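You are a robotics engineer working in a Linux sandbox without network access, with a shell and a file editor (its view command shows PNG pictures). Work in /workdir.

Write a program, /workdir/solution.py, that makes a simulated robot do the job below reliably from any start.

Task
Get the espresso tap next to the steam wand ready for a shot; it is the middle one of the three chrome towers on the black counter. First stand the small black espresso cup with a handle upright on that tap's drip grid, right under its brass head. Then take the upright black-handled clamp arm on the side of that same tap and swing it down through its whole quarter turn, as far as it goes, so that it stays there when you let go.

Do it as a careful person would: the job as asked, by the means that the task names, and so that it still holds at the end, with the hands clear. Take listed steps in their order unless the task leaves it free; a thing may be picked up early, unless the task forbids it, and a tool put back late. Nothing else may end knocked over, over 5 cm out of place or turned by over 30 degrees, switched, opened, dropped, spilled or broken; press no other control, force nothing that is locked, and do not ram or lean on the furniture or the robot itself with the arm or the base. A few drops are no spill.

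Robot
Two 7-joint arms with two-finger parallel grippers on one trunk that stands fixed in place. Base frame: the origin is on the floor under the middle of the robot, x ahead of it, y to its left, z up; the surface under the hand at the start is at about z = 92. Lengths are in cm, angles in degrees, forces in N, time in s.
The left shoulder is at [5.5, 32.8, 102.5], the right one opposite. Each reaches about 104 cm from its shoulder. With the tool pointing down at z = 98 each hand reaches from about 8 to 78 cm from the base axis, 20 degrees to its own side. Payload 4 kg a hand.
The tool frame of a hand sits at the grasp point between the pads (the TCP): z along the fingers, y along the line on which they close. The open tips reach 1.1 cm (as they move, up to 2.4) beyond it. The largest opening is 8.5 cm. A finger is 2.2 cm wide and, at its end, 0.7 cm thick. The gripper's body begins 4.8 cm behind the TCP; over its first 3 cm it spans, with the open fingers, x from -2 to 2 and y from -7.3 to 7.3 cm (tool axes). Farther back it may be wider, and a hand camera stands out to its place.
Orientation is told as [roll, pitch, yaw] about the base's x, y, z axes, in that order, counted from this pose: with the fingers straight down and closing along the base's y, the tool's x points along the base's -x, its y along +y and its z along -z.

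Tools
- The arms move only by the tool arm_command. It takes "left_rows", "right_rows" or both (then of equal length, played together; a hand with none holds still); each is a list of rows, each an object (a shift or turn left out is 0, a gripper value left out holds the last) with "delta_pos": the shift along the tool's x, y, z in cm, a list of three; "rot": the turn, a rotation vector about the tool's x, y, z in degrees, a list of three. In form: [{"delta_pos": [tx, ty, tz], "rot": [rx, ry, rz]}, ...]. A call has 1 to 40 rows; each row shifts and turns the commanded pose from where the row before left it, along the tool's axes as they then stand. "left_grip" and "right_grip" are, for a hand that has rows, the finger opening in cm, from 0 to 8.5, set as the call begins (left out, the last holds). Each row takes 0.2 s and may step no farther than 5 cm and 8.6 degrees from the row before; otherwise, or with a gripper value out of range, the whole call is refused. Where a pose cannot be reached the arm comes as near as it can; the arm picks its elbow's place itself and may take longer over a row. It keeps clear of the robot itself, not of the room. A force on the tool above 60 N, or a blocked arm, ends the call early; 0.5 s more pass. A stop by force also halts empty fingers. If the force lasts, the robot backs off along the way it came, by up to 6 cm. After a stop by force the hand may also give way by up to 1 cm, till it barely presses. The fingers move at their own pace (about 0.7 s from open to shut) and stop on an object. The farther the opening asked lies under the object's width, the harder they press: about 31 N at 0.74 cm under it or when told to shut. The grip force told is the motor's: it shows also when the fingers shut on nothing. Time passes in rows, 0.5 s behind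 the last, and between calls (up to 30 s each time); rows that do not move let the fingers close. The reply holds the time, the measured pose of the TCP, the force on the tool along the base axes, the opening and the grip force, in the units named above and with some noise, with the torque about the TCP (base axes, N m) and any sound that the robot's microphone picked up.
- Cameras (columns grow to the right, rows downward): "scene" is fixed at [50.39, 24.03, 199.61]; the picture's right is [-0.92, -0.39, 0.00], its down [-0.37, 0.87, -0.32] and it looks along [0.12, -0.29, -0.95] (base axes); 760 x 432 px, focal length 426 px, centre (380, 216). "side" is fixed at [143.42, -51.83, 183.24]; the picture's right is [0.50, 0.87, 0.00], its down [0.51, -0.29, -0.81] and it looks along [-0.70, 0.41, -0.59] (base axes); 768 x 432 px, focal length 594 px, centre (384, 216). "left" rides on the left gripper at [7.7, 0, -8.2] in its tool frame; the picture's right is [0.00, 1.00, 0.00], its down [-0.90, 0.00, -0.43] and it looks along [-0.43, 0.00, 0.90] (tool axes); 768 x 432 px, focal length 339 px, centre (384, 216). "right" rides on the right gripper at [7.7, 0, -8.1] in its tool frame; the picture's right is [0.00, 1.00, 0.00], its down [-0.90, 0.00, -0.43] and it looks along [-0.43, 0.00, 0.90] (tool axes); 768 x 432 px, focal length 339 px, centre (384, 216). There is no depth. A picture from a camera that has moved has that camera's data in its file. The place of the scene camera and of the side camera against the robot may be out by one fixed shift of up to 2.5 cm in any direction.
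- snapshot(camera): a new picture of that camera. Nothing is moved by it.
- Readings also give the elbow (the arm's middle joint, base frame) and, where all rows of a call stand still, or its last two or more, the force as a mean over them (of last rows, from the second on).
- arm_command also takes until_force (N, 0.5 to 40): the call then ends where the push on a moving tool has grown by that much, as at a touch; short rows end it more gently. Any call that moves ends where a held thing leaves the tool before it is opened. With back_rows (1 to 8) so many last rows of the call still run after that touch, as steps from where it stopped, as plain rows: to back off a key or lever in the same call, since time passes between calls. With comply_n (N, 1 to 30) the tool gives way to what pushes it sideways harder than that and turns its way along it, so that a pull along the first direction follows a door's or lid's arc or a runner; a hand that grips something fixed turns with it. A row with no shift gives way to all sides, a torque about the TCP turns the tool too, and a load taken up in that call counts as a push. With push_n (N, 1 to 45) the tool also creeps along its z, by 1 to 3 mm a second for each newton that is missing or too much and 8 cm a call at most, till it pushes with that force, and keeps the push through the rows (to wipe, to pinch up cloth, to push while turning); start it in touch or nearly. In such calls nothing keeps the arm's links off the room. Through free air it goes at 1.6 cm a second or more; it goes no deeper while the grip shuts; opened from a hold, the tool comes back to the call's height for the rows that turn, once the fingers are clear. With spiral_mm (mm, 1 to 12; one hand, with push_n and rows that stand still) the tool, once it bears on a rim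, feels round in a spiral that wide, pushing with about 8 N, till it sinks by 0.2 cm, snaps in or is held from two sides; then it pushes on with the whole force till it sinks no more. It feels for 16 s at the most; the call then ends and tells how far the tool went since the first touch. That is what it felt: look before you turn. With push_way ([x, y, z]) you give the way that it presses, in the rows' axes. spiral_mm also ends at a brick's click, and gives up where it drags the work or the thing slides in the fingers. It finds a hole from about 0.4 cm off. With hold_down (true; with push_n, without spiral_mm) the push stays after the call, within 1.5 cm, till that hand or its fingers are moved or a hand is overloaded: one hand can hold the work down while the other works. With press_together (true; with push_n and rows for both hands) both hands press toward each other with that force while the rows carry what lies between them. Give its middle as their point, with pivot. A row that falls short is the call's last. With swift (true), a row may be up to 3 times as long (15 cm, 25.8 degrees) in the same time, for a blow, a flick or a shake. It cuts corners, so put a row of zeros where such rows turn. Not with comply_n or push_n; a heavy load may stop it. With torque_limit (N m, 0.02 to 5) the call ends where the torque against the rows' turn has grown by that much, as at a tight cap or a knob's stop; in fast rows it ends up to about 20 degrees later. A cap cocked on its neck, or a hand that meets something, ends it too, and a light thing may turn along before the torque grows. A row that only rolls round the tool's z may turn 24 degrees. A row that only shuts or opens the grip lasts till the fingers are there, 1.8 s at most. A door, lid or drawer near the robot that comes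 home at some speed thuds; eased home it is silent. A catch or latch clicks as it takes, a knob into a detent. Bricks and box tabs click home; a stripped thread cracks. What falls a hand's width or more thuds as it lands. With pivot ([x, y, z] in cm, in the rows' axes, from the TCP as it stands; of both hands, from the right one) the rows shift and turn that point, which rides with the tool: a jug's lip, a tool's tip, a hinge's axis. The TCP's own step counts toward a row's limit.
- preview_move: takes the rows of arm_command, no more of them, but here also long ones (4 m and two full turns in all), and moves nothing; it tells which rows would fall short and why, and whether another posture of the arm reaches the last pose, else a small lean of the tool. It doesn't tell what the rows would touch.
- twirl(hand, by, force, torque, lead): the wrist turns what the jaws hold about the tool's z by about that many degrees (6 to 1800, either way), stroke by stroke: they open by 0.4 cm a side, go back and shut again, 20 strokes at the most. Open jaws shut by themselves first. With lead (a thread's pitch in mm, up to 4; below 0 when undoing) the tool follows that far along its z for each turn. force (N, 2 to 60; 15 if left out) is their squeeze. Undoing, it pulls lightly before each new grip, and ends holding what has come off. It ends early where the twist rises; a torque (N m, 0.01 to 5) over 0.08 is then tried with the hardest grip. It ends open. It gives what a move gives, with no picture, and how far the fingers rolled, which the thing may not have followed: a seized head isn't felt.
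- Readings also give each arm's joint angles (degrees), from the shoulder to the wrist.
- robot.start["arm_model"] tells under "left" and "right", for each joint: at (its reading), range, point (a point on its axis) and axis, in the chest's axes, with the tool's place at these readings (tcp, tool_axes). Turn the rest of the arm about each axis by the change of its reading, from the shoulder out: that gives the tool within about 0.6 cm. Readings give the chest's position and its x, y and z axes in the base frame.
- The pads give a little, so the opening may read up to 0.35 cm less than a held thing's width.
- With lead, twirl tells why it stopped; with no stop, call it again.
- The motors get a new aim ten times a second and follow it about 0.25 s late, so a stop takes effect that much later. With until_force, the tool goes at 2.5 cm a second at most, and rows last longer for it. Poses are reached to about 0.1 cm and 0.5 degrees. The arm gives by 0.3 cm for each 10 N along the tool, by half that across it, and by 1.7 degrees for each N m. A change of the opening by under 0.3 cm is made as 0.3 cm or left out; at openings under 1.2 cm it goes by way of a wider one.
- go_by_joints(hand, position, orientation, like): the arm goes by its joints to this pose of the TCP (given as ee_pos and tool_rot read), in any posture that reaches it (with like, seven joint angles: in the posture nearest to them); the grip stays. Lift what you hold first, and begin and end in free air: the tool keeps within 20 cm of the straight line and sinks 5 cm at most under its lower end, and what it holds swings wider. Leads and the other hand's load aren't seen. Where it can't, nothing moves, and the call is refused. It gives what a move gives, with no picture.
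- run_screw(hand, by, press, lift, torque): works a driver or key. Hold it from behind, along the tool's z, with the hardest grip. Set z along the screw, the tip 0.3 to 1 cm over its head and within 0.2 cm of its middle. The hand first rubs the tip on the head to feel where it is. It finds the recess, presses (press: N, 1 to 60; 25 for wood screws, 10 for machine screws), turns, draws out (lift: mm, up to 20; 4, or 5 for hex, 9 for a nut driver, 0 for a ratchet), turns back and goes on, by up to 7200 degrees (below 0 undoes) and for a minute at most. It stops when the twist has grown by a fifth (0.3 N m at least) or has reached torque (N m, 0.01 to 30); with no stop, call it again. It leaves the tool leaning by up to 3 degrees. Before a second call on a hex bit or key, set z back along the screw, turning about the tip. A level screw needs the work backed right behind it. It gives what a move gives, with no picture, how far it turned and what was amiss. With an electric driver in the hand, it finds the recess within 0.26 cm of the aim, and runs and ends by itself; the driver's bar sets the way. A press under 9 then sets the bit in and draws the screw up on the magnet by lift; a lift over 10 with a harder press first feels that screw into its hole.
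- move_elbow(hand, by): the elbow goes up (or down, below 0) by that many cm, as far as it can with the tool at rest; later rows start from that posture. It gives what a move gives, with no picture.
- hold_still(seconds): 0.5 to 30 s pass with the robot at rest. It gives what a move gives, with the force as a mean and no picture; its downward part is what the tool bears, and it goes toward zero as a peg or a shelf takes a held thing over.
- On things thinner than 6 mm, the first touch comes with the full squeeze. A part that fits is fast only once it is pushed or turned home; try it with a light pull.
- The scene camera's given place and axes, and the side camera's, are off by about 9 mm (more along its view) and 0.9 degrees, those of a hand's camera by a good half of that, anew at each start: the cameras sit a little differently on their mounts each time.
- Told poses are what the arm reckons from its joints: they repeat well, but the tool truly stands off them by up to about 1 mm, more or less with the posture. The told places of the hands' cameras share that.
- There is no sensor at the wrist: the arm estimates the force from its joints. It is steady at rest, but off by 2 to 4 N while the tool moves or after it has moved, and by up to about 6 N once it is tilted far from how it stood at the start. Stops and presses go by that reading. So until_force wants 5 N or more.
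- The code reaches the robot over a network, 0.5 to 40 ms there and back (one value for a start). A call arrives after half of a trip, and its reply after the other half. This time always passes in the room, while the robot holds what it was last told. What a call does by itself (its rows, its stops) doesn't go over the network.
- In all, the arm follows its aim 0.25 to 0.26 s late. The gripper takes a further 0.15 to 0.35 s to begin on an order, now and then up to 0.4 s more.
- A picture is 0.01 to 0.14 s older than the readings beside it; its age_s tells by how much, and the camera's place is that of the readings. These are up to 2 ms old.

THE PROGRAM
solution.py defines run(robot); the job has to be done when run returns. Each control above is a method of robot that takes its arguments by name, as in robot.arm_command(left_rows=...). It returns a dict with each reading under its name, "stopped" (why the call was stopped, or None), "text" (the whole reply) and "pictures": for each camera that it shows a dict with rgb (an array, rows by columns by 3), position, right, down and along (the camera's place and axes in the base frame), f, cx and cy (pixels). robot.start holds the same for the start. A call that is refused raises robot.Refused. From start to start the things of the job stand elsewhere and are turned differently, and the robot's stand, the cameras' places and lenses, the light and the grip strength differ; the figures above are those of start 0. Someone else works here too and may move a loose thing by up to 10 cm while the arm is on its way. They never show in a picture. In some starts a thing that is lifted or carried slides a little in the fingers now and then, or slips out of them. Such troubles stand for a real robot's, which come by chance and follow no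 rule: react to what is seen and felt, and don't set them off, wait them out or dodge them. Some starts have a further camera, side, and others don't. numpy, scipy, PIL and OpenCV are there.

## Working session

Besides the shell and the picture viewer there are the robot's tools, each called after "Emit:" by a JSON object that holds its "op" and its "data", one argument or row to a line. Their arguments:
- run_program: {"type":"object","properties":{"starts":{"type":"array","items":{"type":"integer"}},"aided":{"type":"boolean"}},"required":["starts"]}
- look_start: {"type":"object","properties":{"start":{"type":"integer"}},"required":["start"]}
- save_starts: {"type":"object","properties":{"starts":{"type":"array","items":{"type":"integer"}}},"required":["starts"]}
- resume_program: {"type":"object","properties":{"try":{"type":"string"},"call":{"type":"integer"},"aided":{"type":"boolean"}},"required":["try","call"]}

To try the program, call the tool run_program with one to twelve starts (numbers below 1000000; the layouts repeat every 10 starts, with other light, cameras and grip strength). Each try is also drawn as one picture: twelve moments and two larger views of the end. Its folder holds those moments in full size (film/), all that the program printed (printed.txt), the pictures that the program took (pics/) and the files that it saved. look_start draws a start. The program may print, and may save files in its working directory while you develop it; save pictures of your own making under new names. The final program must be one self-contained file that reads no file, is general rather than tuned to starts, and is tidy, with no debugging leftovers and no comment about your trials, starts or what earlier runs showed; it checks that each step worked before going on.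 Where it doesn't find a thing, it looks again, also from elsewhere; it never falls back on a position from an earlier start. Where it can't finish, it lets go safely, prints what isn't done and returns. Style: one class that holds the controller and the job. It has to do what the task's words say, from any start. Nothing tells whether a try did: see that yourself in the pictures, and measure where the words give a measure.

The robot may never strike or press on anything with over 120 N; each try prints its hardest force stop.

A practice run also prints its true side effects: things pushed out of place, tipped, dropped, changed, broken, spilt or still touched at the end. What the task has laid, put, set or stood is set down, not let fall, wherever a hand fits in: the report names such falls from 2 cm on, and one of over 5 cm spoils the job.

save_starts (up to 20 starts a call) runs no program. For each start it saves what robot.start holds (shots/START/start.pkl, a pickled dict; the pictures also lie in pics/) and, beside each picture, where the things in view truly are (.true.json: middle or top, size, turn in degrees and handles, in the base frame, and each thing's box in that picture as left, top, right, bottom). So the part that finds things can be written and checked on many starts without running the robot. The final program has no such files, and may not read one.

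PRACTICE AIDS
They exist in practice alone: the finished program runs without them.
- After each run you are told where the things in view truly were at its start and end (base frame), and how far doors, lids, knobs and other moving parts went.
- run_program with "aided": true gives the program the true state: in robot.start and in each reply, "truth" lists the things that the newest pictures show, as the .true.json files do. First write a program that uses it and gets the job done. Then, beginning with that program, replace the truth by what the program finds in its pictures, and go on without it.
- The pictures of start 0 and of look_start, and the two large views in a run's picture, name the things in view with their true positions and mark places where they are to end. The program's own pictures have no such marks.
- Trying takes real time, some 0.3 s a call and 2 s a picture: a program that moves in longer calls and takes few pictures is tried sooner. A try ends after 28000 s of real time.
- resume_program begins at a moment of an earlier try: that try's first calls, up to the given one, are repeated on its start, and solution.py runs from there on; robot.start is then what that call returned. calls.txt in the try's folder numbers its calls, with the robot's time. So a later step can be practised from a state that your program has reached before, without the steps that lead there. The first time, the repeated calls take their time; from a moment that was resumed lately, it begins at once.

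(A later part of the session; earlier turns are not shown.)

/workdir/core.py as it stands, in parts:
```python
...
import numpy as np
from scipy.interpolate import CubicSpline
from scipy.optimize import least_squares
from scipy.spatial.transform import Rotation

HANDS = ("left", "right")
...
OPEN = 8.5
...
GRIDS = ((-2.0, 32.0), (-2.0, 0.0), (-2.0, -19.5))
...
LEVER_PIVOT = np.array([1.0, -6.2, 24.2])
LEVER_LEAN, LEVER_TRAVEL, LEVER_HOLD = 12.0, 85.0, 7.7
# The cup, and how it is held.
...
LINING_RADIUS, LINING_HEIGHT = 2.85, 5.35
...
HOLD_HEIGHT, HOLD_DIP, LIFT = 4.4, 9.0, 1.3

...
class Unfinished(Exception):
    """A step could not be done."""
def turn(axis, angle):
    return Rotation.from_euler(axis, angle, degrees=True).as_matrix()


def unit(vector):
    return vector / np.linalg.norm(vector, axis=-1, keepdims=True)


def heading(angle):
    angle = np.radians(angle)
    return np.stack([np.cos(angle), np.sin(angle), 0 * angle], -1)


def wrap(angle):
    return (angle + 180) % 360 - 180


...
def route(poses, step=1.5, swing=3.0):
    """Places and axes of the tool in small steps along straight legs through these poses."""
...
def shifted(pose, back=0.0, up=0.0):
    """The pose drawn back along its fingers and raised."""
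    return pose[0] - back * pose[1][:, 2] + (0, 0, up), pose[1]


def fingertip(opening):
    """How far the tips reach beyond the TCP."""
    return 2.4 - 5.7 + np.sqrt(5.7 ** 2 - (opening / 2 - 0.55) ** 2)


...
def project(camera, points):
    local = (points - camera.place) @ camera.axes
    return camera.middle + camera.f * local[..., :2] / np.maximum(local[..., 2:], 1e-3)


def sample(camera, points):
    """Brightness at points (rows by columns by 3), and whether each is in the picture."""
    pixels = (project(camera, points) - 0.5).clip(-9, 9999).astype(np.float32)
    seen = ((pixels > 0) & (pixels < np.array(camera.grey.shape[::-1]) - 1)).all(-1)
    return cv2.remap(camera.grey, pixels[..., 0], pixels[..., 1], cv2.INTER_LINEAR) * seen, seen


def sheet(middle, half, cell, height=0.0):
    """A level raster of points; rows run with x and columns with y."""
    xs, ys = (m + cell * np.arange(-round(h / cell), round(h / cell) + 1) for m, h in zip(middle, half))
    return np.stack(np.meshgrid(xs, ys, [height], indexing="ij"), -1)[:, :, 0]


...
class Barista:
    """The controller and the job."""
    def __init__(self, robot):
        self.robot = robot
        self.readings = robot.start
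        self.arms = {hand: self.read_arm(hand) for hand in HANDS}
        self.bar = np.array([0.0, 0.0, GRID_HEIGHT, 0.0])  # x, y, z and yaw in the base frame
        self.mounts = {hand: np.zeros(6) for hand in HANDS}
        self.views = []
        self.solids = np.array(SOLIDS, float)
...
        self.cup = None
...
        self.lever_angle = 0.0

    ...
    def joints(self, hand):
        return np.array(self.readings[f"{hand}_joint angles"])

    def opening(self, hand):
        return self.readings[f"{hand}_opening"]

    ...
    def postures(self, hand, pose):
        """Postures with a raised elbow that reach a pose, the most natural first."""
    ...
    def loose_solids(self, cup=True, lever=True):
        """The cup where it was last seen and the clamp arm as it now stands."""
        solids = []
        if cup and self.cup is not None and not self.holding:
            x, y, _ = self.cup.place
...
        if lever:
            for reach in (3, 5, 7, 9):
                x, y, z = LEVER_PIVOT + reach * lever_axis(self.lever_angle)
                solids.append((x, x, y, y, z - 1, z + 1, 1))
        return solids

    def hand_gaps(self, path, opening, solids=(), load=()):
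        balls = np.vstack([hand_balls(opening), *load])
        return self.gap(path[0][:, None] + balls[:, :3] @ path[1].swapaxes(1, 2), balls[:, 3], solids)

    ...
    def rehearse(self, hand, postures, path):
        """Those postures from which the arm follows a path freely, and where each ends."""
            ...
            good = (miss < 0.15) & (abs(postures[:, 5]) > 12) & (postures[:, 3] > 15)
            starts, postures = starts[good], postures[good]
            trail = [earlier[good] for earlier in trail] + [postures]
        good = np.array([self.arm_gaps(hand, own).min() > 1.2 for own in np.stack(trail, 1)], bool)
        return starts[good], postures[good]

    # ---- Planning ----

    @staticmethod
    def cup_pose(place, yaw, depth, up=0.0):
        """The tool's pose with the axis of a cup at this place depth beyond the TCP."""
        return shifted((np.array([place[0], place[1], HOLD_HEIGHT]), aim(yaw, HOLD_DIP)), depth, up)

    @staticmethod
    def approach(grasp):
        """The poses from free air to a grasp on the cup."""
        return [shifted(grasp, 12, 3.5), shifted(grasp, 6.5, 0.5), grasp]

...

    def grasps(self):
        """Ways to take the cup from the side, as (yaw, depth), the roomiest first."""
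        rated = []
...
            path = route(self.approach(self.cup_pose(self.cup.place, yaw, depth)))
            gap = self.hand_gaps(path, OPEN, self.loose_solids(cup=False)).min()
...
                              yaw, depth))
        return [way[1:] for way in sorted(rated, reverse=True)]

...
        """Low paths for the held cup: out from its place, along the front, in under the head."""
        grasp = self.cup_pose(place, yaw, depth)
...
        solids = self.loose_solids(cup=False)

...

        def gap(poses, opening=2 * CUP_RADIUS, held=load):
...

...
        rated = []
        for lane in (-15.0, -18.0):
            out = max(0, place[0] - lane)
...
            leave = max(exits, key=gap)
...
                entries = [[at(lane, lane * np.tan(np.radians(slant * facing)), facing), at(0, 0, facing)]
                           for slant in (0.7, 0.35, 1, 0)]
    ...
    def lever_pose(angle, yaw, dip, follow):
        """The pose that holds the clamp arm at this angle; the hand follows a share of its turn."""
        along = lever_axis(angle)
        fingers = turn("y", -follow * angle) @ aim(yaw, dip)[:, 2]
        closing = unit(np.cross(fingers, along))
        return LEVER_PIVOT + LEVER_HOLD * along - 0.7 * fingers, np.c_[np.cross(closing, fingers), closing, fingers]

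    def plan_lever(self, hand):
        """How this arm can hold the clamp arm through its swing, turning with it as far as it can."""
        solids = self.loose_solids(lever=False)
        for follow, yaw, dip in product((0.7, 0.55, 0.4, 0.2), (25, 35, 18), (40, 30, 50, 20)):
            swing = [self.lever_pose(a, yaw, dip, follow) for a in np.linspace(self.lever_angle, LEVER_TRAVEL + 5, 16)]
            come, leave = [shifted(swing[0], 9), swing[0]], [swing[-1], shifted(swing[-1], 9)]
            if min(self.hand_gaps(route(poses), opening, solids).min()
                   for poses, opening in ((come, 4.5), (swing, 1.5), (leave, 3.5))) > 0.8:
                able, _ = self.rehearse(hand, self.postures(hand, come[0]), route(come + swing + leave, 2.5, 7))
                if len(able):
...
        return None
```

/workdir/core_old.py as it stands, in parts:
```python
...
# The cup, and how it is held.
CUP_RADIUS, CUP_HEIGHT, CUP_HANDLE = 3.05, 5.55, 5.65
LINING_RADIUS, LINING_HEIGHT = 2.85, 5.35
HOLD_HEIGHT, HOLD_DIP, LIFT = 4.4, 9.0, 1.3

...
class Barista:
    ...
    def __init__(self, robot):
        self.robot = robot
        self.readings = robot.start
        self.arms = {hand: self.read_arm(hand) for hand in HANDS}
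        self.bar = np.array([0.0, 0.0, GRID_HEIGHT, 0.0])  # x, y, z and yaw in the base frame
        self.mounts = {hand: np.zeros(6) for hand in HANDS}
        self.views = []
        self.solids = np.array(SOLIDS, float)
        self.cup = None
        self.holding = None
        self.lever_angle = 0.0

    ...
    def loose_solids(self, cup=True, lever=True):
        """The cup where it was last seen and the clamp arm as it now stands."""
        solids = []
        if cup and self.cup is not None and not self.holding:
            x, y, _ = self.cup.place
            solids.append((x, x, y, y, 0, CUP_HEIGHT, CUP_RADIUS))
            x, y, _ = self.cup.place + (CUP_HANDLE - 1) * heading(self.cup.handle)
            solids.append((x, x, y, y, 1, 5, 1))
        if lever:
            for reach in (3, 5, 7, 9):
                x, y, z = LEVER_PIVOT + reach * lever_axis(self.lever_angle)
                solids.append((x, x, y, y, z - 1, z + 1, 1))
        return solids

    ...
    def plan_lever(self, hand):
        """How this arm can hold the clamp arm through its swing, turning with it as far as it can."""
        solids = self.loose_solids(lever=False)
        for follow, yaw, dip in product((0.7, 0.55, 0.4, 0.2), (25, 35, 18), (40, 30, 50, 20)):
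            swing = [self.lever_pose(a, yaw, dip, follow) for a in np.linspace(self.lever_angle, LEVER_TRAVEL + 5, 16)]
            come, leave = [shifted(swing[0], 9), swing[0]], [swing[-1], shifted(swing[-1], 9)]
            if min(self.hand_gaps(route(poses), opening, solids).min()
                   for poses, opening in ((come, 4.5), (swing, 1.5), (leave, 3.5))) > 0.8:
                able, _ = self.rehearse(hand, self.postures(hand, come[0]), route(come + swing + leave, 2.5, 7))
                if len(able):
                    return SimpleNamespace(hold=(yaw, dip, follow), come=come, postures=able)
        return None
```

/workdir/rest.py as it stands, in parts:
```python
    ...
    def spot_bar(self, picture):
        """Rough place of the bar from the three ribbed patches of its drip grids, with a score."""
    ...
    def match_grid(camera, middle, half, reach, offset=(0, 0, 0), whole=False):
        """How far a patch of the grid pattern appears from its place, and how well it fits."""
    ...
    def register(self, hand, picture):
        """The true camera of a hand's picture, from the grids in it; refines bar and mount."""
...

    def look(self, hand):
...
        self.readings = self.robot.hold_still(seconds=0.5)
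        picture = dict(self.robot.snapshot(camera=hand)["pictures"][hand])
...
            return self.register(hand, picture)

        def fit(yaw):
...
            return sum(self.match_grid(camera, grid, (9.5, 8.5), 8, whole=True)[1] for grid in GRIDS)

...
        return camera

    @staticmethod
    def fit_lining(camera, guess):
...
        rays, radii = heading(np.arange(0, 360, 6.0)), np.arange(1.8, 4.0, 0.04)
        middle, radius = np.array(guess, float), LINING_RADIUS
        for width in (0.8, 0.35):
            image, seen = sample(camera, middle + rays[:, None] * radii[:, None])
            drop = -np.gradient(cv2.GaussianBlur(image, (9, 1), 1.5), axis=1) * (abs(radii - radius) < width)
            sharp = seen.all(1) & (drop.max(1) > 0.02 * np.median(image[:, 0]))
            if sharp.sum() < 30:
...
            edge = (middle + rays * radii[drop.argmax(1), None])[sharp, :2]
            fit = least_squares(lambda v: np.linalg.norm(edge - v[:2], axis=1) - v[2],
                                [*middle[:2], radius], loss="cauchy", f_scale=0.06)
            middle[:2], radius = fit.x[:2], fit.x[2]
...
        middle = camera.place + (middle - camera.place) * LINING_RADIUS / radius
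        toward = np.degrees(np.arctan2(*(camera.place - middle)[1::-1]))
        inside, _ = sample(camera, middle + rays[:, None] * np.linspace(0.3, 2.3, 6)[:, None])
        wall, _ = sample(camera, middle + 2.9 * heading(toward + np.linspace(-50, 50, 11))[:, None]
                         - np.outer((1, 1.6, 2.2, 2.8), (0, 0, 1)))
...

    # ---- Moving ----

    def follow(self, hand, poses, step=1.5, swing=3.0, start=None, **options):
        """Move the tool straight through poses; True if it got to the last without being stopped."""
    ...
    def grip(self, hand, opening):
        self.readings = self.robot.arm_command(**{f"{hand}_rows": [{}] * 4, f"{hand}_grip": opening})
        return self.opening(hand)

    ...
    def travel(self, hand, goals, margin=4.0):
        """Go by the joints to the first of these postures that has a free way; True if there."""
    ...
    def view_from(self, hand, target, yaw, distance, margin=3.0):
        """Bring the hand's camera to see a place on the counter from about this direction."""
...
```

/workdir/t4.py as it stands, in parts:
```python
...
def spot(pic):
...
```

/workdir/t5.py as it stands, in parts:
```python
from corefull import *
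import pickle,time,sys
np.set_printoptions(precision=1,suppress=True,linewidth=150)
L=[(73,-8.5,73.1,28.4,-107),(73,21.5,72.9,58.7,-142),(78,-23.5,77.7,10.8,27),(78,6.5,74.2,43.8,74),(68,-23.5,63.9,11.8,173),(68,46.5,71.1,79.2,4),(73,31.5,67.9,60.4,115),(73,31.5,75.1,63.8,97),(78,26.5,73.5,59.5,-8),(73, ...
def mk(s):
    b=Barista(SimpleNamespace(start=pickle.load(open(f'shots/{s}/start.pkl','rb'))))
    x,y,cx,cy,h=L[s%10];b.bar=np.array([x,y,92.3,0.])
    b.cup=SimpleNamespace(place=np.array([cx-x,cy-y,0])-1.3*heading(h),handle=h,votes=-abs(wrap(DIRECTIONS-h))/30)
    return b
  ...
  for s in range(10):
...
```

```bash
cd /workdir; cp core.py core_old.py; cp rest.py rest_old.py; python3 - <<'E'
s=open('core.py').read()
s=s.replace("""from scipy.optimize import least_squares
""","""from scipy.interpolate import CubicSpline
from scipy.optimize import least_squares
""")
s=s.replace("""CUP_RADIUS, CUP_HEIGHT, CUP_HANDLE = 3.05, 5.55, 5.65
LINING_RADIUS, LINING_HEIGHT = 2.85, 5.35
""","""CUP_RADIUS, CUP_HEIGHT, CUP_HANDLE = 3.1, 5.55, 5.5
LINING_RADIUS, LINING_HEIGHT = 2.85, 5.35
HANDLE_LINE = ((2.9, 4.37), (3.6, 4.5), (4.4, 4.4), (4.85, 3.9), (4.95, 3.3), (4.65, 2.6), (4.0, 2.0),
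               (3.2, 1.65), (2.5, 1.6))  # radius and height along the middle of the handle's tube
DIRECTIONS = np.arange(0, 360, 3.0)
""")
s=s.replace("""        self.holding = None
""","""        self.holding = False
""")
s=s.replace("""            solids.append((x, x, y, y, 0, CUP_HEIGHT, CUP_RADIUS))
            x, y, _ = self.cup.place + (CUP_HANDLE - 1) * heading(self.cup.handle)
            solids.append((x, x, y, y, 1, 5, 1))
""","""            solids.append((x, x, y, y, 0, CUP_HEIGHT, CUP_HANDLE))
""")
a=s.index("    @staticmethod\n    def handle_room");b=s.index("    @staticmethod\n    def lever_pose")
s=s[:a]+'''    def handle_room(self, yaw, depth):
        """The room to expect between the hand and the cup's handle, by all that was seen of it."""
        odds = np.exp((self.cup.votes - self.cup.votes.max()) / 0.25)
        along, across, _ = heading(abs(wrap(DIRECTIONS - yaw))).T
        beyond = along * CUP_RADIUS - across * (fingertip(2 * CUP_RADIUS) - depth) - 0.5
        between = np.minimum(OPEN / 2 - 0.4 - across * CUP_HANDLE, 5.1 + depth + along * CUP_HANDLE)
        return odds @ np.where(along > 0, beyond, between).clip(-1, 0.7) / odds.sum()

    def grasps(self):
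        """Ways to take the cup from the side, as (yaw, depth), the roomiest first."""
        rated = []
        for yaw, depth in product(range(-70, 75, 5), (0.7, 1.1, 1.4)):
            path = route(self.approach(self.cup_pose(self.cup.place, yaw, depth)))
            gap = self.hand_gaps(path, OPEN, self.loose_solids(cup=False)).min()
            if gap > 0.45:
                rated.append((min(gap, 1.0) + self.handle_room(yaw, depth) - 0.5 * depth - abs(yaw - 20) / 400,
                              yaw, depth))
        return [way[1:] for way in sorted(rated, reverse=True)]

    def carries(self, place, yaw, depth):
        """Low paths for the held cup: out from its place, along the front, in under the head."""
        grasp = self.cup_pose(place, yaw, depth)
        load = [(*(place + (0, 0, 3.9) - grasp[0]) @ grasp[1], 3.4)]
        solids = self.loose_solids(cup=False)

        def at(x, y, facing, lift=LIFT):
            return self.cup_pose((x, y), facing, depth, lift)

        def gap(poses, opening=2 * CUP_RADIUS, held=load):
            return min(1.0, self.hand_gaps(route(poses), opening, solids, held).min())

        finals = {facing: gap(self.approach(at(0, 0, facing, 0)), OPEN, ()) for facing in (-35, 35, 45, 55)}
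        rated = []
        for lane in (-15.0, -18.0):
            out = max(0, place[0] - lane)
            exits = [[at(*place[:2], yaw, lift), at(place[0] - out, place[1] - out * np.tan(np.radians(slant * yaw)), yaw)]
                     for lift, slant in product((LIFT, LIFT / 2), (0.7, 0.35, 1, 0))]
            leave = max(exits, key=gap)
            for facing, free in finals.items():
                entries = [[at(lane, lane * np.tan(np.radians(slant * facing)), facing), at(0, 0, facing)]
                           for slant in (0.7, 0.35, 1, 0)]
                enter = max(entries, key=gap)
                least = min(free, gap(leave), gap(enter))
                for bend in (0, 25, -25) if least > 0.4 else ():
                    x, y, _ = (leave[1][0] + enter[0][0]) / 2
                    poses = leave + [at(min(x, lane), y, (yaw + facing) / 2 + bend)] + enter
                    rated.append((least - abs(facing - yaw) / 400 - abs(bend) / 100 + lane / 100, poses))
        for _, poses in sorted(rated, key=lambda way: -way[0]):
            if gap(poses[1:4]) > 0.7:
                yield poses + self.approach(shifted(poses[-1], up=-LIFT))[::-1]

    def plan_cup(self, hand):
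        """A grasp from which this arm can also carry the cup home, with the postures to begin in."""
        out_of_reach = set()
        for yaw, depth in self.grasps():
            if yaw in out_of_reach:
                continue
            approach = self.approach(self.cup_pose(self.cup.place, yaw, depth))
            starts, _ = self.rehearse(hand, self.postures(hand, approach[0]), route(approach))
            if not len(starts):
                out_of_reach.add(yaw)
                continue
            for poses in self.carries(self.cup.place, yaw, depth):
                able, _ = self.rehearse(hand, starts, route(approach + poses, 2.5, 5))
                if len(able):
                    return SimpleNamespace(yaw=yaw, depth=depth, postures=able)
                out_of_reach.add(yaw)
        return None

'''+s[b:]
s=s.replace("return SimpleNamespace(hold=(yaw, dip, follow), come=come, postures=able)","return SimpleNamespace(hold=(yaw, dip, follow), postures=able)")
open('core.py','w').write(s)

s=open('rest.py').read()
a=s.index("    def look(self");b=s.index("    # ---- Moving ----")
s=s[:a]+'''    def look(self, hand):
        """Take a picture with a hand's camera; gives that camera, or None if its place isn't known."""
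        self.readings = self.robot.hold_still(seconds=0.5)
        picture = dict(self.robot.snapshot(camera=hand)["pictures"][hand])
        if self.views:
            return self.register(hand, picture)

        def fit(yaw):
            camera = self.camera(picture, bar=rough + (0, 0, 0, yaw))
            return sum(self.match_grid(camera, grid, (9.5, 8.5), 8, whole=True)[1] for grid in GRIDS)

        rough = self.bar
        self.bar = rough + (0, 0, 0, max(np.arange(-6, 6.1, 1.0), key=fit))
        camera = self.register(hand, picture)
        if camera is None:
            self.bar = rough
        return camera

    @staticmethod
    def fit_lining(camera, guess):
        """How well the cup's white inside fits near a guess (0 if not at all), and its middle in space."""
        rays, radii = heading(np.arange(0, 360, 6.0)), np.arange(1.8, 4.0, 0.04)
        middle, radius = np.array(guess, float), LINING_RADIUS
        for width in (0.8, 0.35):
            image, seen = sample(camera, middle + rays[:, None] * radii[:, None])
            drop = -np.gradient(cv2.GaussianBlur(image, (9, 1), 1.5), axis=1) * (abs(radii - radius) < width)
            sharp = seen.all(1) & (drop.max(1) > 0.02 * np.median(image[:, 0]))
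            if sharp.sum() < 30:
                return 0, None
            edge = (middle + rays * radii[drop.argmax(1), None])[sharp, :2]
            fit = least_squares(lambda v: np.linalg.norm(edge - v[:2], axis=1) - v[2],
                                [*middle[:2], radius], loss="cauchy", f_scale=0.06)
            middle[:2], radius = fit.x[:2], fit.x[2]
        on_circle = (abs(fit.fun) < 0.15).sum()
        if on_circle < 34 or not 2.2 < radius < 3.6:
            return 0, None
        middle = camera.place + (middle - camera.place) * LINING_RADIUS / radius
        toward = np.degrees(np.arctan2(*(camera.place - middle)[1::-1]))
        inside, _ = sample(camera, middle + rays[:, None] * np.linspace(0.3, 2.3, 6)[:, None])
        wall, _ = sample(camera, middle + 2.9 * heading(toward + np.linspace(-50, 50, 11))[:, None]
                         - np.outer((1, 1.6, 2.2, 2.8), (0, 0, 1)))
        white = np.median(inside)
        if np.median(wall) > 0.42 * white or np.percentile(inside, 15) < 0.65 * white:
            return 0, None
        return on_circle, middle

    def find_cup(self, camera):
        """Where the cup stands upright in a picture, or None."""
        points = sheet((-10, 17), (26, 34), 0.15, LINING_HEIGHT)
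        image, seen = sample(camera, points)
        shade = np.log(image + 15)
        radius = np.linalg.norm(sheet((0, 0), (3.4, 3.4), 0.15), axis=-1)

        def mean(values, mask):
            return cv2.filter2D(values.astype(np.float32), -1, mask / mask.sum())

        inside = mean(shade, radius < 2.5)
        spread = np.sqrt((mean(shade ** 2, radius < 2.5) - inside ** 2).clip(0))
        score = (inside - mean(shade, (radius > 3) & (radius < 3.4)) - spread) * (mean(seen, radius < 3.4) > 0.9)
        best, place = 0, None
        for _ in range(14):
            _, peak, _, (j, i) = cv2.minMaxLoc(score)
            score[max(0, i - 15):i + 15, max(0, j - 15):j + 15] = 0
            fit, middle = self.fit_lining(camera, points[i, j]) if peak > 0.1 else (0, None)
            if fit > best:
                scale = (camera.place[2] - LINING_HEIGHT) / (camera.place[2] - middle[2])
                if 0.94 < scale < 1.08:
                    best, place = fit, (camera.place + (middle - camera.place) * scale) * (1, 1, 0)
        return place

    @staticmethod
    def handle_votes(camera, place):
        """For each direction, how well the picture's edges run along a handle that points there."""
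        line = CubicSpline(np.linspace(0, 1, len(HANDLE_LINE)), HANDLE_LINE)(np.linspace(0, 1, 25))
        tube = place + heading(DIRECTIONS)[:, None] * line[:, :1] + line[:, 1:] * (0, 0, 1)
        sight = (tube - place)[..., None, :] + unit(camera.place - tube)[..., None, :] * np.arange(0.2, 9, 0.3)[:, None]
        body = np.interp(sight[..., 2], (0, 2, CUP_HEIGHT), (2.1, 2.8, CUP_RADIUS), right=0)
        visible = (np.hypot(sight[..., 0], sight[..., 1]) > body).all(-1)
        scale = camera.f / np.linalg.norm(place + (0, 0, 3) - camera.place)
        slopes = np.gradient(scale * cv2.GaussianBlur(np.log(camera.grey + 20), (0, 0), max(0.6, 0.05 * scale)))
        pixels = project(camera, tube) - 0.5
        steps = np.gradient(pixels, axis=1)
        along = unit(steps)
        across = along[..., ::-1] * (1, -1)
        fit = 0
        for side in (-1, 1):
            spots = (pixels + side * scale * np.linspace(0.1, 0.45, 4)[:, None, None, None] * across).astype(np.float32)
            slope = np.array([np.dstack([cv2.remap(s.astype(np.float32), spot, None, cv2.INTER_LINEAR)
                                         for s in slopes[::-1]]) for spot in spots])
            crosswise, lengthwise = (((slope * way).sum(-1) ** 2).mean(0) for way in (across, along))
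            fit = fit + (crosswise - lengthwise) / (crosswise + lengthwise + 0.06) / 2
        return ((fit - 0.4) * np.linalg.norm(steps, axis=-1) / scale * visible).sum(1)

    def watch_cup(self, hand):
        """Take a picture and note the cup's place and the signs of its handle; True if it is seen."""
        camera = self.look(hand)
        place = None if camera is None else self.find_cup(camera)
        if place is None:
            return False
        votes = self.handle_votes(camera, place)
        if self.cup is not None and np.linalg.norm(place - self.cup.place) < 0.7:
            votes = votes + self.cup.votes
        self.cup = SimpleNamespace(place=place, votes=votes)
        return True

'''+s[b:]
open('rest.py','w').write(s)
E
cat > job.py <<'E'

    def back_off(self, hand, opening=OPEN):
        """Let go and, if the hand is close to something, draw it back along its fingers."""
        if abs(self.opening(hand) - opening) > 0.3:
            self.grip(hand, opening)
        self.holding = False
        pose = self.pose(hand)
        if self.hand_gaps(route([pose]), opening, self.loose_solids())[0] < 2.5:
            self.follow(hand, self.approach(pose)[1::-1] if pose[0][2] < 12 else [shifted(pose, 9)], 1.0)

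    # ---- The job ----

    def find_bar(self):
        """Find the bar roughly in a view from afar and choose the arm for it."""
        pictures = self.readings["pictures"]
        for attempt in range(4):
            score, bar = max((self.spot_bar(dict(picture)) for picture in pictures.values()), key=lambda spot: spot[0])
            if score > 0.45:
                self.bar = bar
                self.hand = HANDS[int(bar[1] < 14)]
                return
            for hand in HANDS if attempt < 2 else ():
                place, axes = self.pose(hand)
                self.follow(hand, [(place + (0, 0, 2), turn("y", -15) @ axes)], until_force=10)
            pictures = {name: self.robot.snapshot(camera=name)["pictures"][name] for name in pictures}
        raise Unfinished("the espresso bar was not found")

    def survey(self, hand):
        """Look at the drip grids from two sides, which tells where bar and camera really are."""
        for yaw in (15, -15, 45, 0, 30, -30, 60):
            if sum(view.hand == hand for view in self.views) > 1:
                return
            if self.view_from(hand, (-2, 18), yaw, 26, margin=4 if self.views else 7):
                self.watch_cup(hand)
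        if not any(view.hand == hand for view in self.views):
            raise Unfinished("the drip grids were not recognised")

    def locate_cup(self, hand):
        """Look at the cup from close by; where it isn't seen, from other sides and from afar."""
        last = GRIDS[0] if self.cup is None else self.cup.place
        views = [(last, yaw, 15) for yaw in (0, 30, 55, -25)]
        views += [((-8, y), yaw, 20) for yaw, y in product((20, -15, 45), (30, 0, 15))]
        if not any(self.view_from(hand, *view) and self.watch_cup(hand) for view in views):
            raise Unfinished("the cup was not found standing upright")

    def holds_cup(self, hand):
        return 5.3 < self.opening(hand) < 6.9

    def take_cup(self, hand, plan):
        """Close in on the cup with a look at each step; True if it is then held."""
        if not self.travel(hand, plan.postures):
            return False
        planned = self.cup.place
        for step in (1, 2, 2, 2, 2):
            if not self.watch_cup(hand) or np.linalg.norm(self.cup.place - planned) > 2:
                return False
            pose, goal = self.pose(hand), self.approach(self.cup_pose(self.cup.place, plan.yaw, plan.depth))[step]
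            if step == 2 and np.linalg.norm(goal[0] - pose[0]) < 0.35:
                self.grip(hand, 4.5)
                return self.holds_cup(hand)
            if self.hand_gaps(route([pose, goal]), OPEN).min() < 0.25:
                return False
            if not self.follow(hand, [goal], 0.5, until_force=10):
                return False
        return False

    def held_cup(self, hand, depth):
        """Where the foot of the held cup is seen to be; None if it isn't seen."""
        camera = self.look(hand)
        place, axes = self.pose(hand)
        fit, middle = self.fit_lining(camera, place + depth * axes[:, 2] + (0, 0, LINING_HEIGHT - HOLD_HEIGHT))
        return middle - (0, 0, LINING_HEIGHT) if fit else None

    def carry_cup(self, hand, plan):
        """Carry the held cup low over the counter and centre it under the head."""
        for poses in self.carries(self.cup.place, plan.yaw, plan.depth):
            if len(self.rehearse(hand, self.joints(hand)[None], route([self.pose(hand)] + poses))[0]):
                break
        else:
            return
        legs = ((poses[:1], 0.4, {}), (poses[1:2], 0.5, {"until_force": 10}), (poses[2:4], 1.5, {}),
                (poses[4:5], 0.5, {"until_force": 10}))
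        if not all(self.follow(hand, leg, step, **options) and self.holds_cup(hand) for leg, step, options in legs):
            return
        foot = self.held_cup(hand, plan.depth)
        if foot is not None and np.linalg.norm(foot[:2]) > 0.25:
            pose = self.pose(hand)
            centred = pose[0] - foot * (1, 1, 0), pose[1]
            if self.hand_gaps(route([pose, centred]), self.opening(hand)).min() > 0.3:
                self.follow(hand, [centred], 0.3, until_force=10)

    def set_down(self, hand):
        """Lower the held cup till it stands, let go and draw back."""
        if self.holding:
            place, axes = self.pose(hand)
            if self.holds_cup(hand):
                self.follow(hand, [(np.r_[place[:2], HOLD_HEIGHT - 0.6], axes)], 0.12, until_force=5)
            self.cup = SimpleNamespace(place=(place + axes[:, 2]) * (1, 1, 0), votes=0 * DIRECTIONS)
        self.back_off(hand)

    def cup_is_home(self):
        return np.linalg.norm(self.cup.place) < 0.8

    def stand_cup(self):
        """Bring the cup under the head, trying anew whenever it has moved or slipped."""
        hand = self.hand
        self.locate_cup(hand)
        for _ in range(8):
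            if self.cup_is_home():
                return
            plan = self.plan_cup(hand)
            if plan is None:
                raise Unfinished("the cup stands where the hand cannot take it")
            self.holding = self.take_cup(hand, plan)
            if self.holding:
                self.carry_cup(hand, plan)
            self.set_down(hand)
            if not self.watch_cup(hand):
                self.locate_cup(hand)
        if not self.cup_is_home():
            raise Unfinished("the cup could not be brought under the head")

    def holds_lever(self, hand):
        return 1.0 < self.opening(hand) < 2.4

    def felt_angle(self, hand):
        """How far the clamp arm is swung down, by the place of the fingers that hold it."""
        place, axes = self.pose(hand)
        x, _, z = place + 0.7 * axes[:, 2] - LEVER_PIVOT
        return LEVER_LEAN - np.degrees(np.arctan2(x, z))

    def take_lever(self, hand, hold):
        """Go in on the clamp arm where it should stand and shut the fingers; True if it is there."""
        if not self.follow(hand, [self.lever_pose(self.lever_angle, *hold)], 0.5, until_force=10):
            return False
        self.grip(hand, 0)
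        return self.holds_lever(hand)

    def pull_lever(self, hand, hold):
        """Swing the held clamp arm down till it follows no farther; True if that is at its stop."""
        asked, at_stop = self.lever_angle, False
        while asked < LEVER_TRAVEL + 25 and not at_stop:
            before = self.felt_angle(hand)
            step = max(4.0, min(20.0, LEVER_TRAVEL - 6 - before))
            arc = [self.lever_pose(angle, *hold) for angle in np.linspace(asked, asked + step, 4)]
            self.follow(hand, arc[1:], 0.4, start=arc[0])
            asked += step
            if self.readings["stopped"] or not self.holds_lever(hand):
                return False
            self.lever_angle = min(self.felt_angle(hand), LEVER_TRAVEL)
            at_stop = self.lever_angle > LEVER_TRAVEL - 4 and self.felt_angle(hand) - before < 0.35 * step
        eased = self.lever_pose(self.felt_angle(hand) + 1, *hold)
        self.follow(hand, [eased], 0.4, start=self.lever_pose(asked, *hold))
        return at_stop

    def swing_lever(self):
        """Swing the clamp arm down to its stop, let go, and feel whether it has stayed there."""
        hand = self.hand
        for _ in range(4):
            plan = self.plan_lever(hand)
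            if plan is None:
                raise Unfinished("the clamp arm is out of reach")
            self.grip(hand, 4.5)
            if self.travel(hand, plan.postures):
                self.look(hand)
                down = self.take_lever(hand, plan.hold) and self.pull_lever(hand, plan.hold)
                self.back_off(hand, 3.8)
                if down:
                    down = self.take_lever(hand, plan.hold)
                    self.back_off(hand, 3.8)
                if down:
                    return
        raise Unfinished("the clamp arm could not be swung down to its stop")

    def work(self):
        """Do the job; where it can't be finished, let go and tell what is left."""
        steps = {"the cup is not under the head": self.stand_cup, "the clamp arm is not down": self.swing_lever}
        try:
            self.find_bar()
            self.survey(self.hand)
            for left in list(steps):
                steps[left]()
                del steps[left]
            print("Done: the cup stands under the head and the clamp arm is down.")
        except (Unfinished, self.robot.Refused) as trouble:
            if self.hand:
                self.set_down(self.hand)
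            print(f"Not done: {' and '.join(steps)}, because {trouble}.")
E
sed -i 's/        self.holding = False\n        self.lever/XX/' core.py
python3 - <<'E'
s=open('/workdir/core.py').read()
s=s.replace("        self.cup = None\n","        self.hand = None\n        self.cup = None\n")
open('/workdir/core.py','w').write(s)
E
cat > tail.py <<'E'


def run(robot):
    Barista(robot).work()
E
cat > dev.py <<'E'

import pickle, time as _t
np.set_printoptions(precision=2,suppress=True,linewidth=170)
_print=print
_log=[]
def log(*a):
    _log.append(' '.join(str(x) for x in a)); open('log.txt','a').write(_log[-1]+'\n')
class Logged:
    def __init__(s,r): s.r=r; s.start=r.start; s.Refused=r.Refused; s.truth=None
    def __getattr__(s,n):
        f=getattr(s.r,n)
        def g(**k):
            try: o=f(**k)
            except s.r.Refused as e:
                log('  REFUSED',n,e); _print('REFUSED',n); raise
            if 'truth' in o: s.truth=o['truth']
            h=k.get('hand') or ('left' if 'left_rows' in k else 'right' if 'right_rows' in k else None)
            if h and 'time' in o:
                log(f"  {o['time']:.1f} {n[:5]} {h[0]} {len(k.get(h+'_rows',[]))} {o[h+'_ee_pos']} F{o[h+'_wrist_force']} o{o[h+'_opening']} g{o[h+'_finger_force']} q{np.round(o[h+'_joint angles']).astype(int).tolist()}",
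                      ('like err %.1f'%abs(np.array(k['like'])-o[h+'_joint angles']).max()) if 'like' in k else '',('STOP '+o['stopped'][:110]) if o['stopped'] else '',[l for l in o['text'].split('\n') if 'sound' in l or 'hear' in l or 'short' in l] or '')
            return o
        return g
class Dev(Barista):
    def __init__(s,r):
        super().__init__(r); s.saved=[]
    def look(s,hand):
        n=len(s.views);c=super().look(hand)
        log('look',hand,'ok' if c else None,len(s.views[-1].points) if len(s.views)>n else 'NOMARKS','bar',s.bar,'mount',s.mounts[hand])
        if c:
            s.saved.append(dict(cam=SimpleNamespace(**{**vars(c),'grey':np.round(c.grey).astype(np.uint8)}),hand=hand,bar=s.bar.copy(),truth=s.robot.truth,holding=s.holding,pose=s.pose(hand),time=s.readings['time']))
            pickle.dump(s.saved,open('views.pkl','wb'))
        return c
    def watch_cup(s,hand):
        o=super().watch_cup(hand)
        t=[(t['centre'],t['yaw'],t['tilt']) for t in s.robot.truth or [] if t['name']=='espresso cup']
        log('CUP',o,s.cup and (s.cup.place[:2],float(wrap(DIRECTIONS[s.cup.votes.argmax()])),round(float(s.cup.votes.max()),1)),t)
        return o
def _trace(name):
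    f=getattr(Barista,name)
    def g(s,*a,**k):
        t=_t.process_time();o=f(s,*a,**k)
        r=o if not isinstance(o,SimpleNamespace) else {k:v for k,v in vars(o).items() if k!='postures'}
        log('>>',name,r,'t=%.0f cpu=%.1f'%(s.readings['time'],_t.process_time()-t),'lever %.1f'%s.lever_angle if 'lever' in name else '')
        return o
    setattr(Dev,name,g)
for _n in 'find_bar survey locate_cup view_from travel plan_cup take_cup held_cup carry_cup set_down stand_cup plan_lever take_lever pull_lever swing_lever'.split(): _trace(_n)
def run(robot):
    Dev(Logged(robot)).work()
E
cat > mk.sh <<'E'
cd /workdir; cat core.py rest.py job.py > corefull.py
if [ "$1" = final ]; then cat corefull.py tail.py > solution.py; else cat corefull.py dev.py > solution.py; fi
python3 -c "import solution"
E
sh mk.sh
python3 - <<'E'
s=open('/workdir/t5.py').read()
s=s.replace("handle=h)","handle=h,votes=-abs(wrap(DIRECTIONS-h))/30)")
open('/workdir/t5.py','w').write(s)
E
timeout 500 python3 t5.py | cut -c1-170
```

```text
0 [73.  -8.5] [ 0.5 38.1] -107 [(40, 0.7), (45, 0.7), (45, 1.1), (40, 1.1)] 38 0.1
    left (40, 0.7, 4, array([ 41.9,  43.2,   0. , 102.9, -88.4, -78.1,  34.3])) 0.5 | lever None 0.3
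    right (40, 0.7, 5, array([ 45.2,  45.4,   0. ,  97.3,  -7.5, -43.9,   4.6])) 0.3 | lever ((35, 40, 0.55), 2) 0.2
1 [73.  21.5] [ 0.9 38. ] -142 [(20, 0.7), (25, 1.1), (20, 1.1), (30, 1.1)] 37 0.1
    left (20, 0.7, 2, array([-38.4,  35.3, -20. , 133.8,   0.1, -68.2,  11.5])) 0.6 | lever ((35, 30, 0.55), 4) 0.1
    right None 0.1 | lever ((25, 30, 0.2), 2) 0.3
2 [ 78.  -23.5] [-1.5 33.7] 27 [(20, 0.7), (25, 0.7), (15, 0.7), (30, 0.7)] 51 0.1
    left (20, 0.7, 5, array([ 51.2,  44.6,   0. ,  99.3, -80. , -71.7,  35.9])) 0.4 | lever None 0.3
    right (20, 0.7, 5, array([ 43.3,  39.6,   0. , 112.8, -28.1, -56.1,  12.7])) 0.3 | lever ((35, 40, 0.7), 3) 0.1
3 [78.   6.5] [-4.2 36.1] 74 [(45, 0.7), (40, 0.7), (50, 0.7), (35, 0.7)] 51 0.1
    left (45, 0.7, 5, array([ 29.1,  40.6,   0. , 110.1, -80.5, -74.4,  29.2])) 0.3 | lever None 0.3
    right (45, 0.7, 2, array([ 40.1,  56.5, -20. ,  74.4, -15.9, -33.4,  28.9])) 0.3 | lever ((35, 30, 0.55), 1) 0.2
4 [ 68.  -23.5] [-2.8 35.1] 173 [(20, 0.7), (15, 0.7), (10, 0.7), (25, 0.7)] 54 0.1
    left (20, 0.7, 5, array([ 62.5,  39.2,   0. , 114.3, -87.4, -78.6,  26.9])) 0.4 | lever None 0.3
    right (20, 0.7, 4, array([ 57.8,  35.8,   0. , 124.5, -41.6, -65.7,  13.1])) 0.4 | lever ((35, 40, 0.7), 2) 0.1
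5 [68.  46.5] [ 1.8 32.6] 4 [(20, 0.7), (15, 0.7), (10, 0.7), (5, 0.7)] 43 0.1
    left (20, 0.7, 4, array([-53.6,  38.1,   0. , 117.2,  38.7, -60.9, -15.3])) 0.4 | lever ((35, 40, 0.55), 2) 0.2
    right None 0.1 | lever None 0.3
6 [73.  31.5] [-4.6 27.7] 115 [(-35, 0.7), (-30, 0.7), (-35, 1.1), (-30, 1.1)] 57 0.1
    left (-35, 0.7, 3, array([-62.1,  53.5,   0. ,  77. , 101.4, -89.5, -49. ])) 0.3 | lever ((35, 40, 0.7), 3) 0.1
    right None 0.2 | lever None 0.4
7 [73.  31.5] [ 2.3 31. ] 97 [(50, 0.7), (50, 1.1), (45, 0.7), (45, 1.1)] 48 0.1
    left (45, 0.7, 4, array([  1.3,  37.9,   0. , 117.9, -52. , -65. ,  19.1])) 0.3 | lever ((35, 40, 0.7), 3) 0.1
    right None 0.1 | lever None 0.4
8 [78.  26.5] [-5.8 33.2] -8 [(20, 0.7), (15, 0.7), (10, 0.7), (25, 0.7)] 57 0.1
    left (20, 0.7, 4, array([-25.1,  32.6,   0. , 137. ,   5.4, -70.6,  -1. ])) 0.3 | lever ((35, 30, 0.55), 4) 0.1
    right None 0.1 | lever None 0.4
9 [ 73.  -38.5] [-0.9 33.9] 48 [(20, 0.7), (25, 0.7), (30, 0.7), (15, 0.7)] 51 0.1
    left (20, 0.7, 1, array([  74.2,   55.1,   20. ,   76.2, -105.3,  -68.2,   52.9])) 0.4 | lever None 0.3
    right (20, 0.7, 4, array([ 27.8,  32.8,   0. , 135.8,  -8.3, -69.7,   1.7])) 0.4 | lever ((35, 40, 0.7), 3) 0.1
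```

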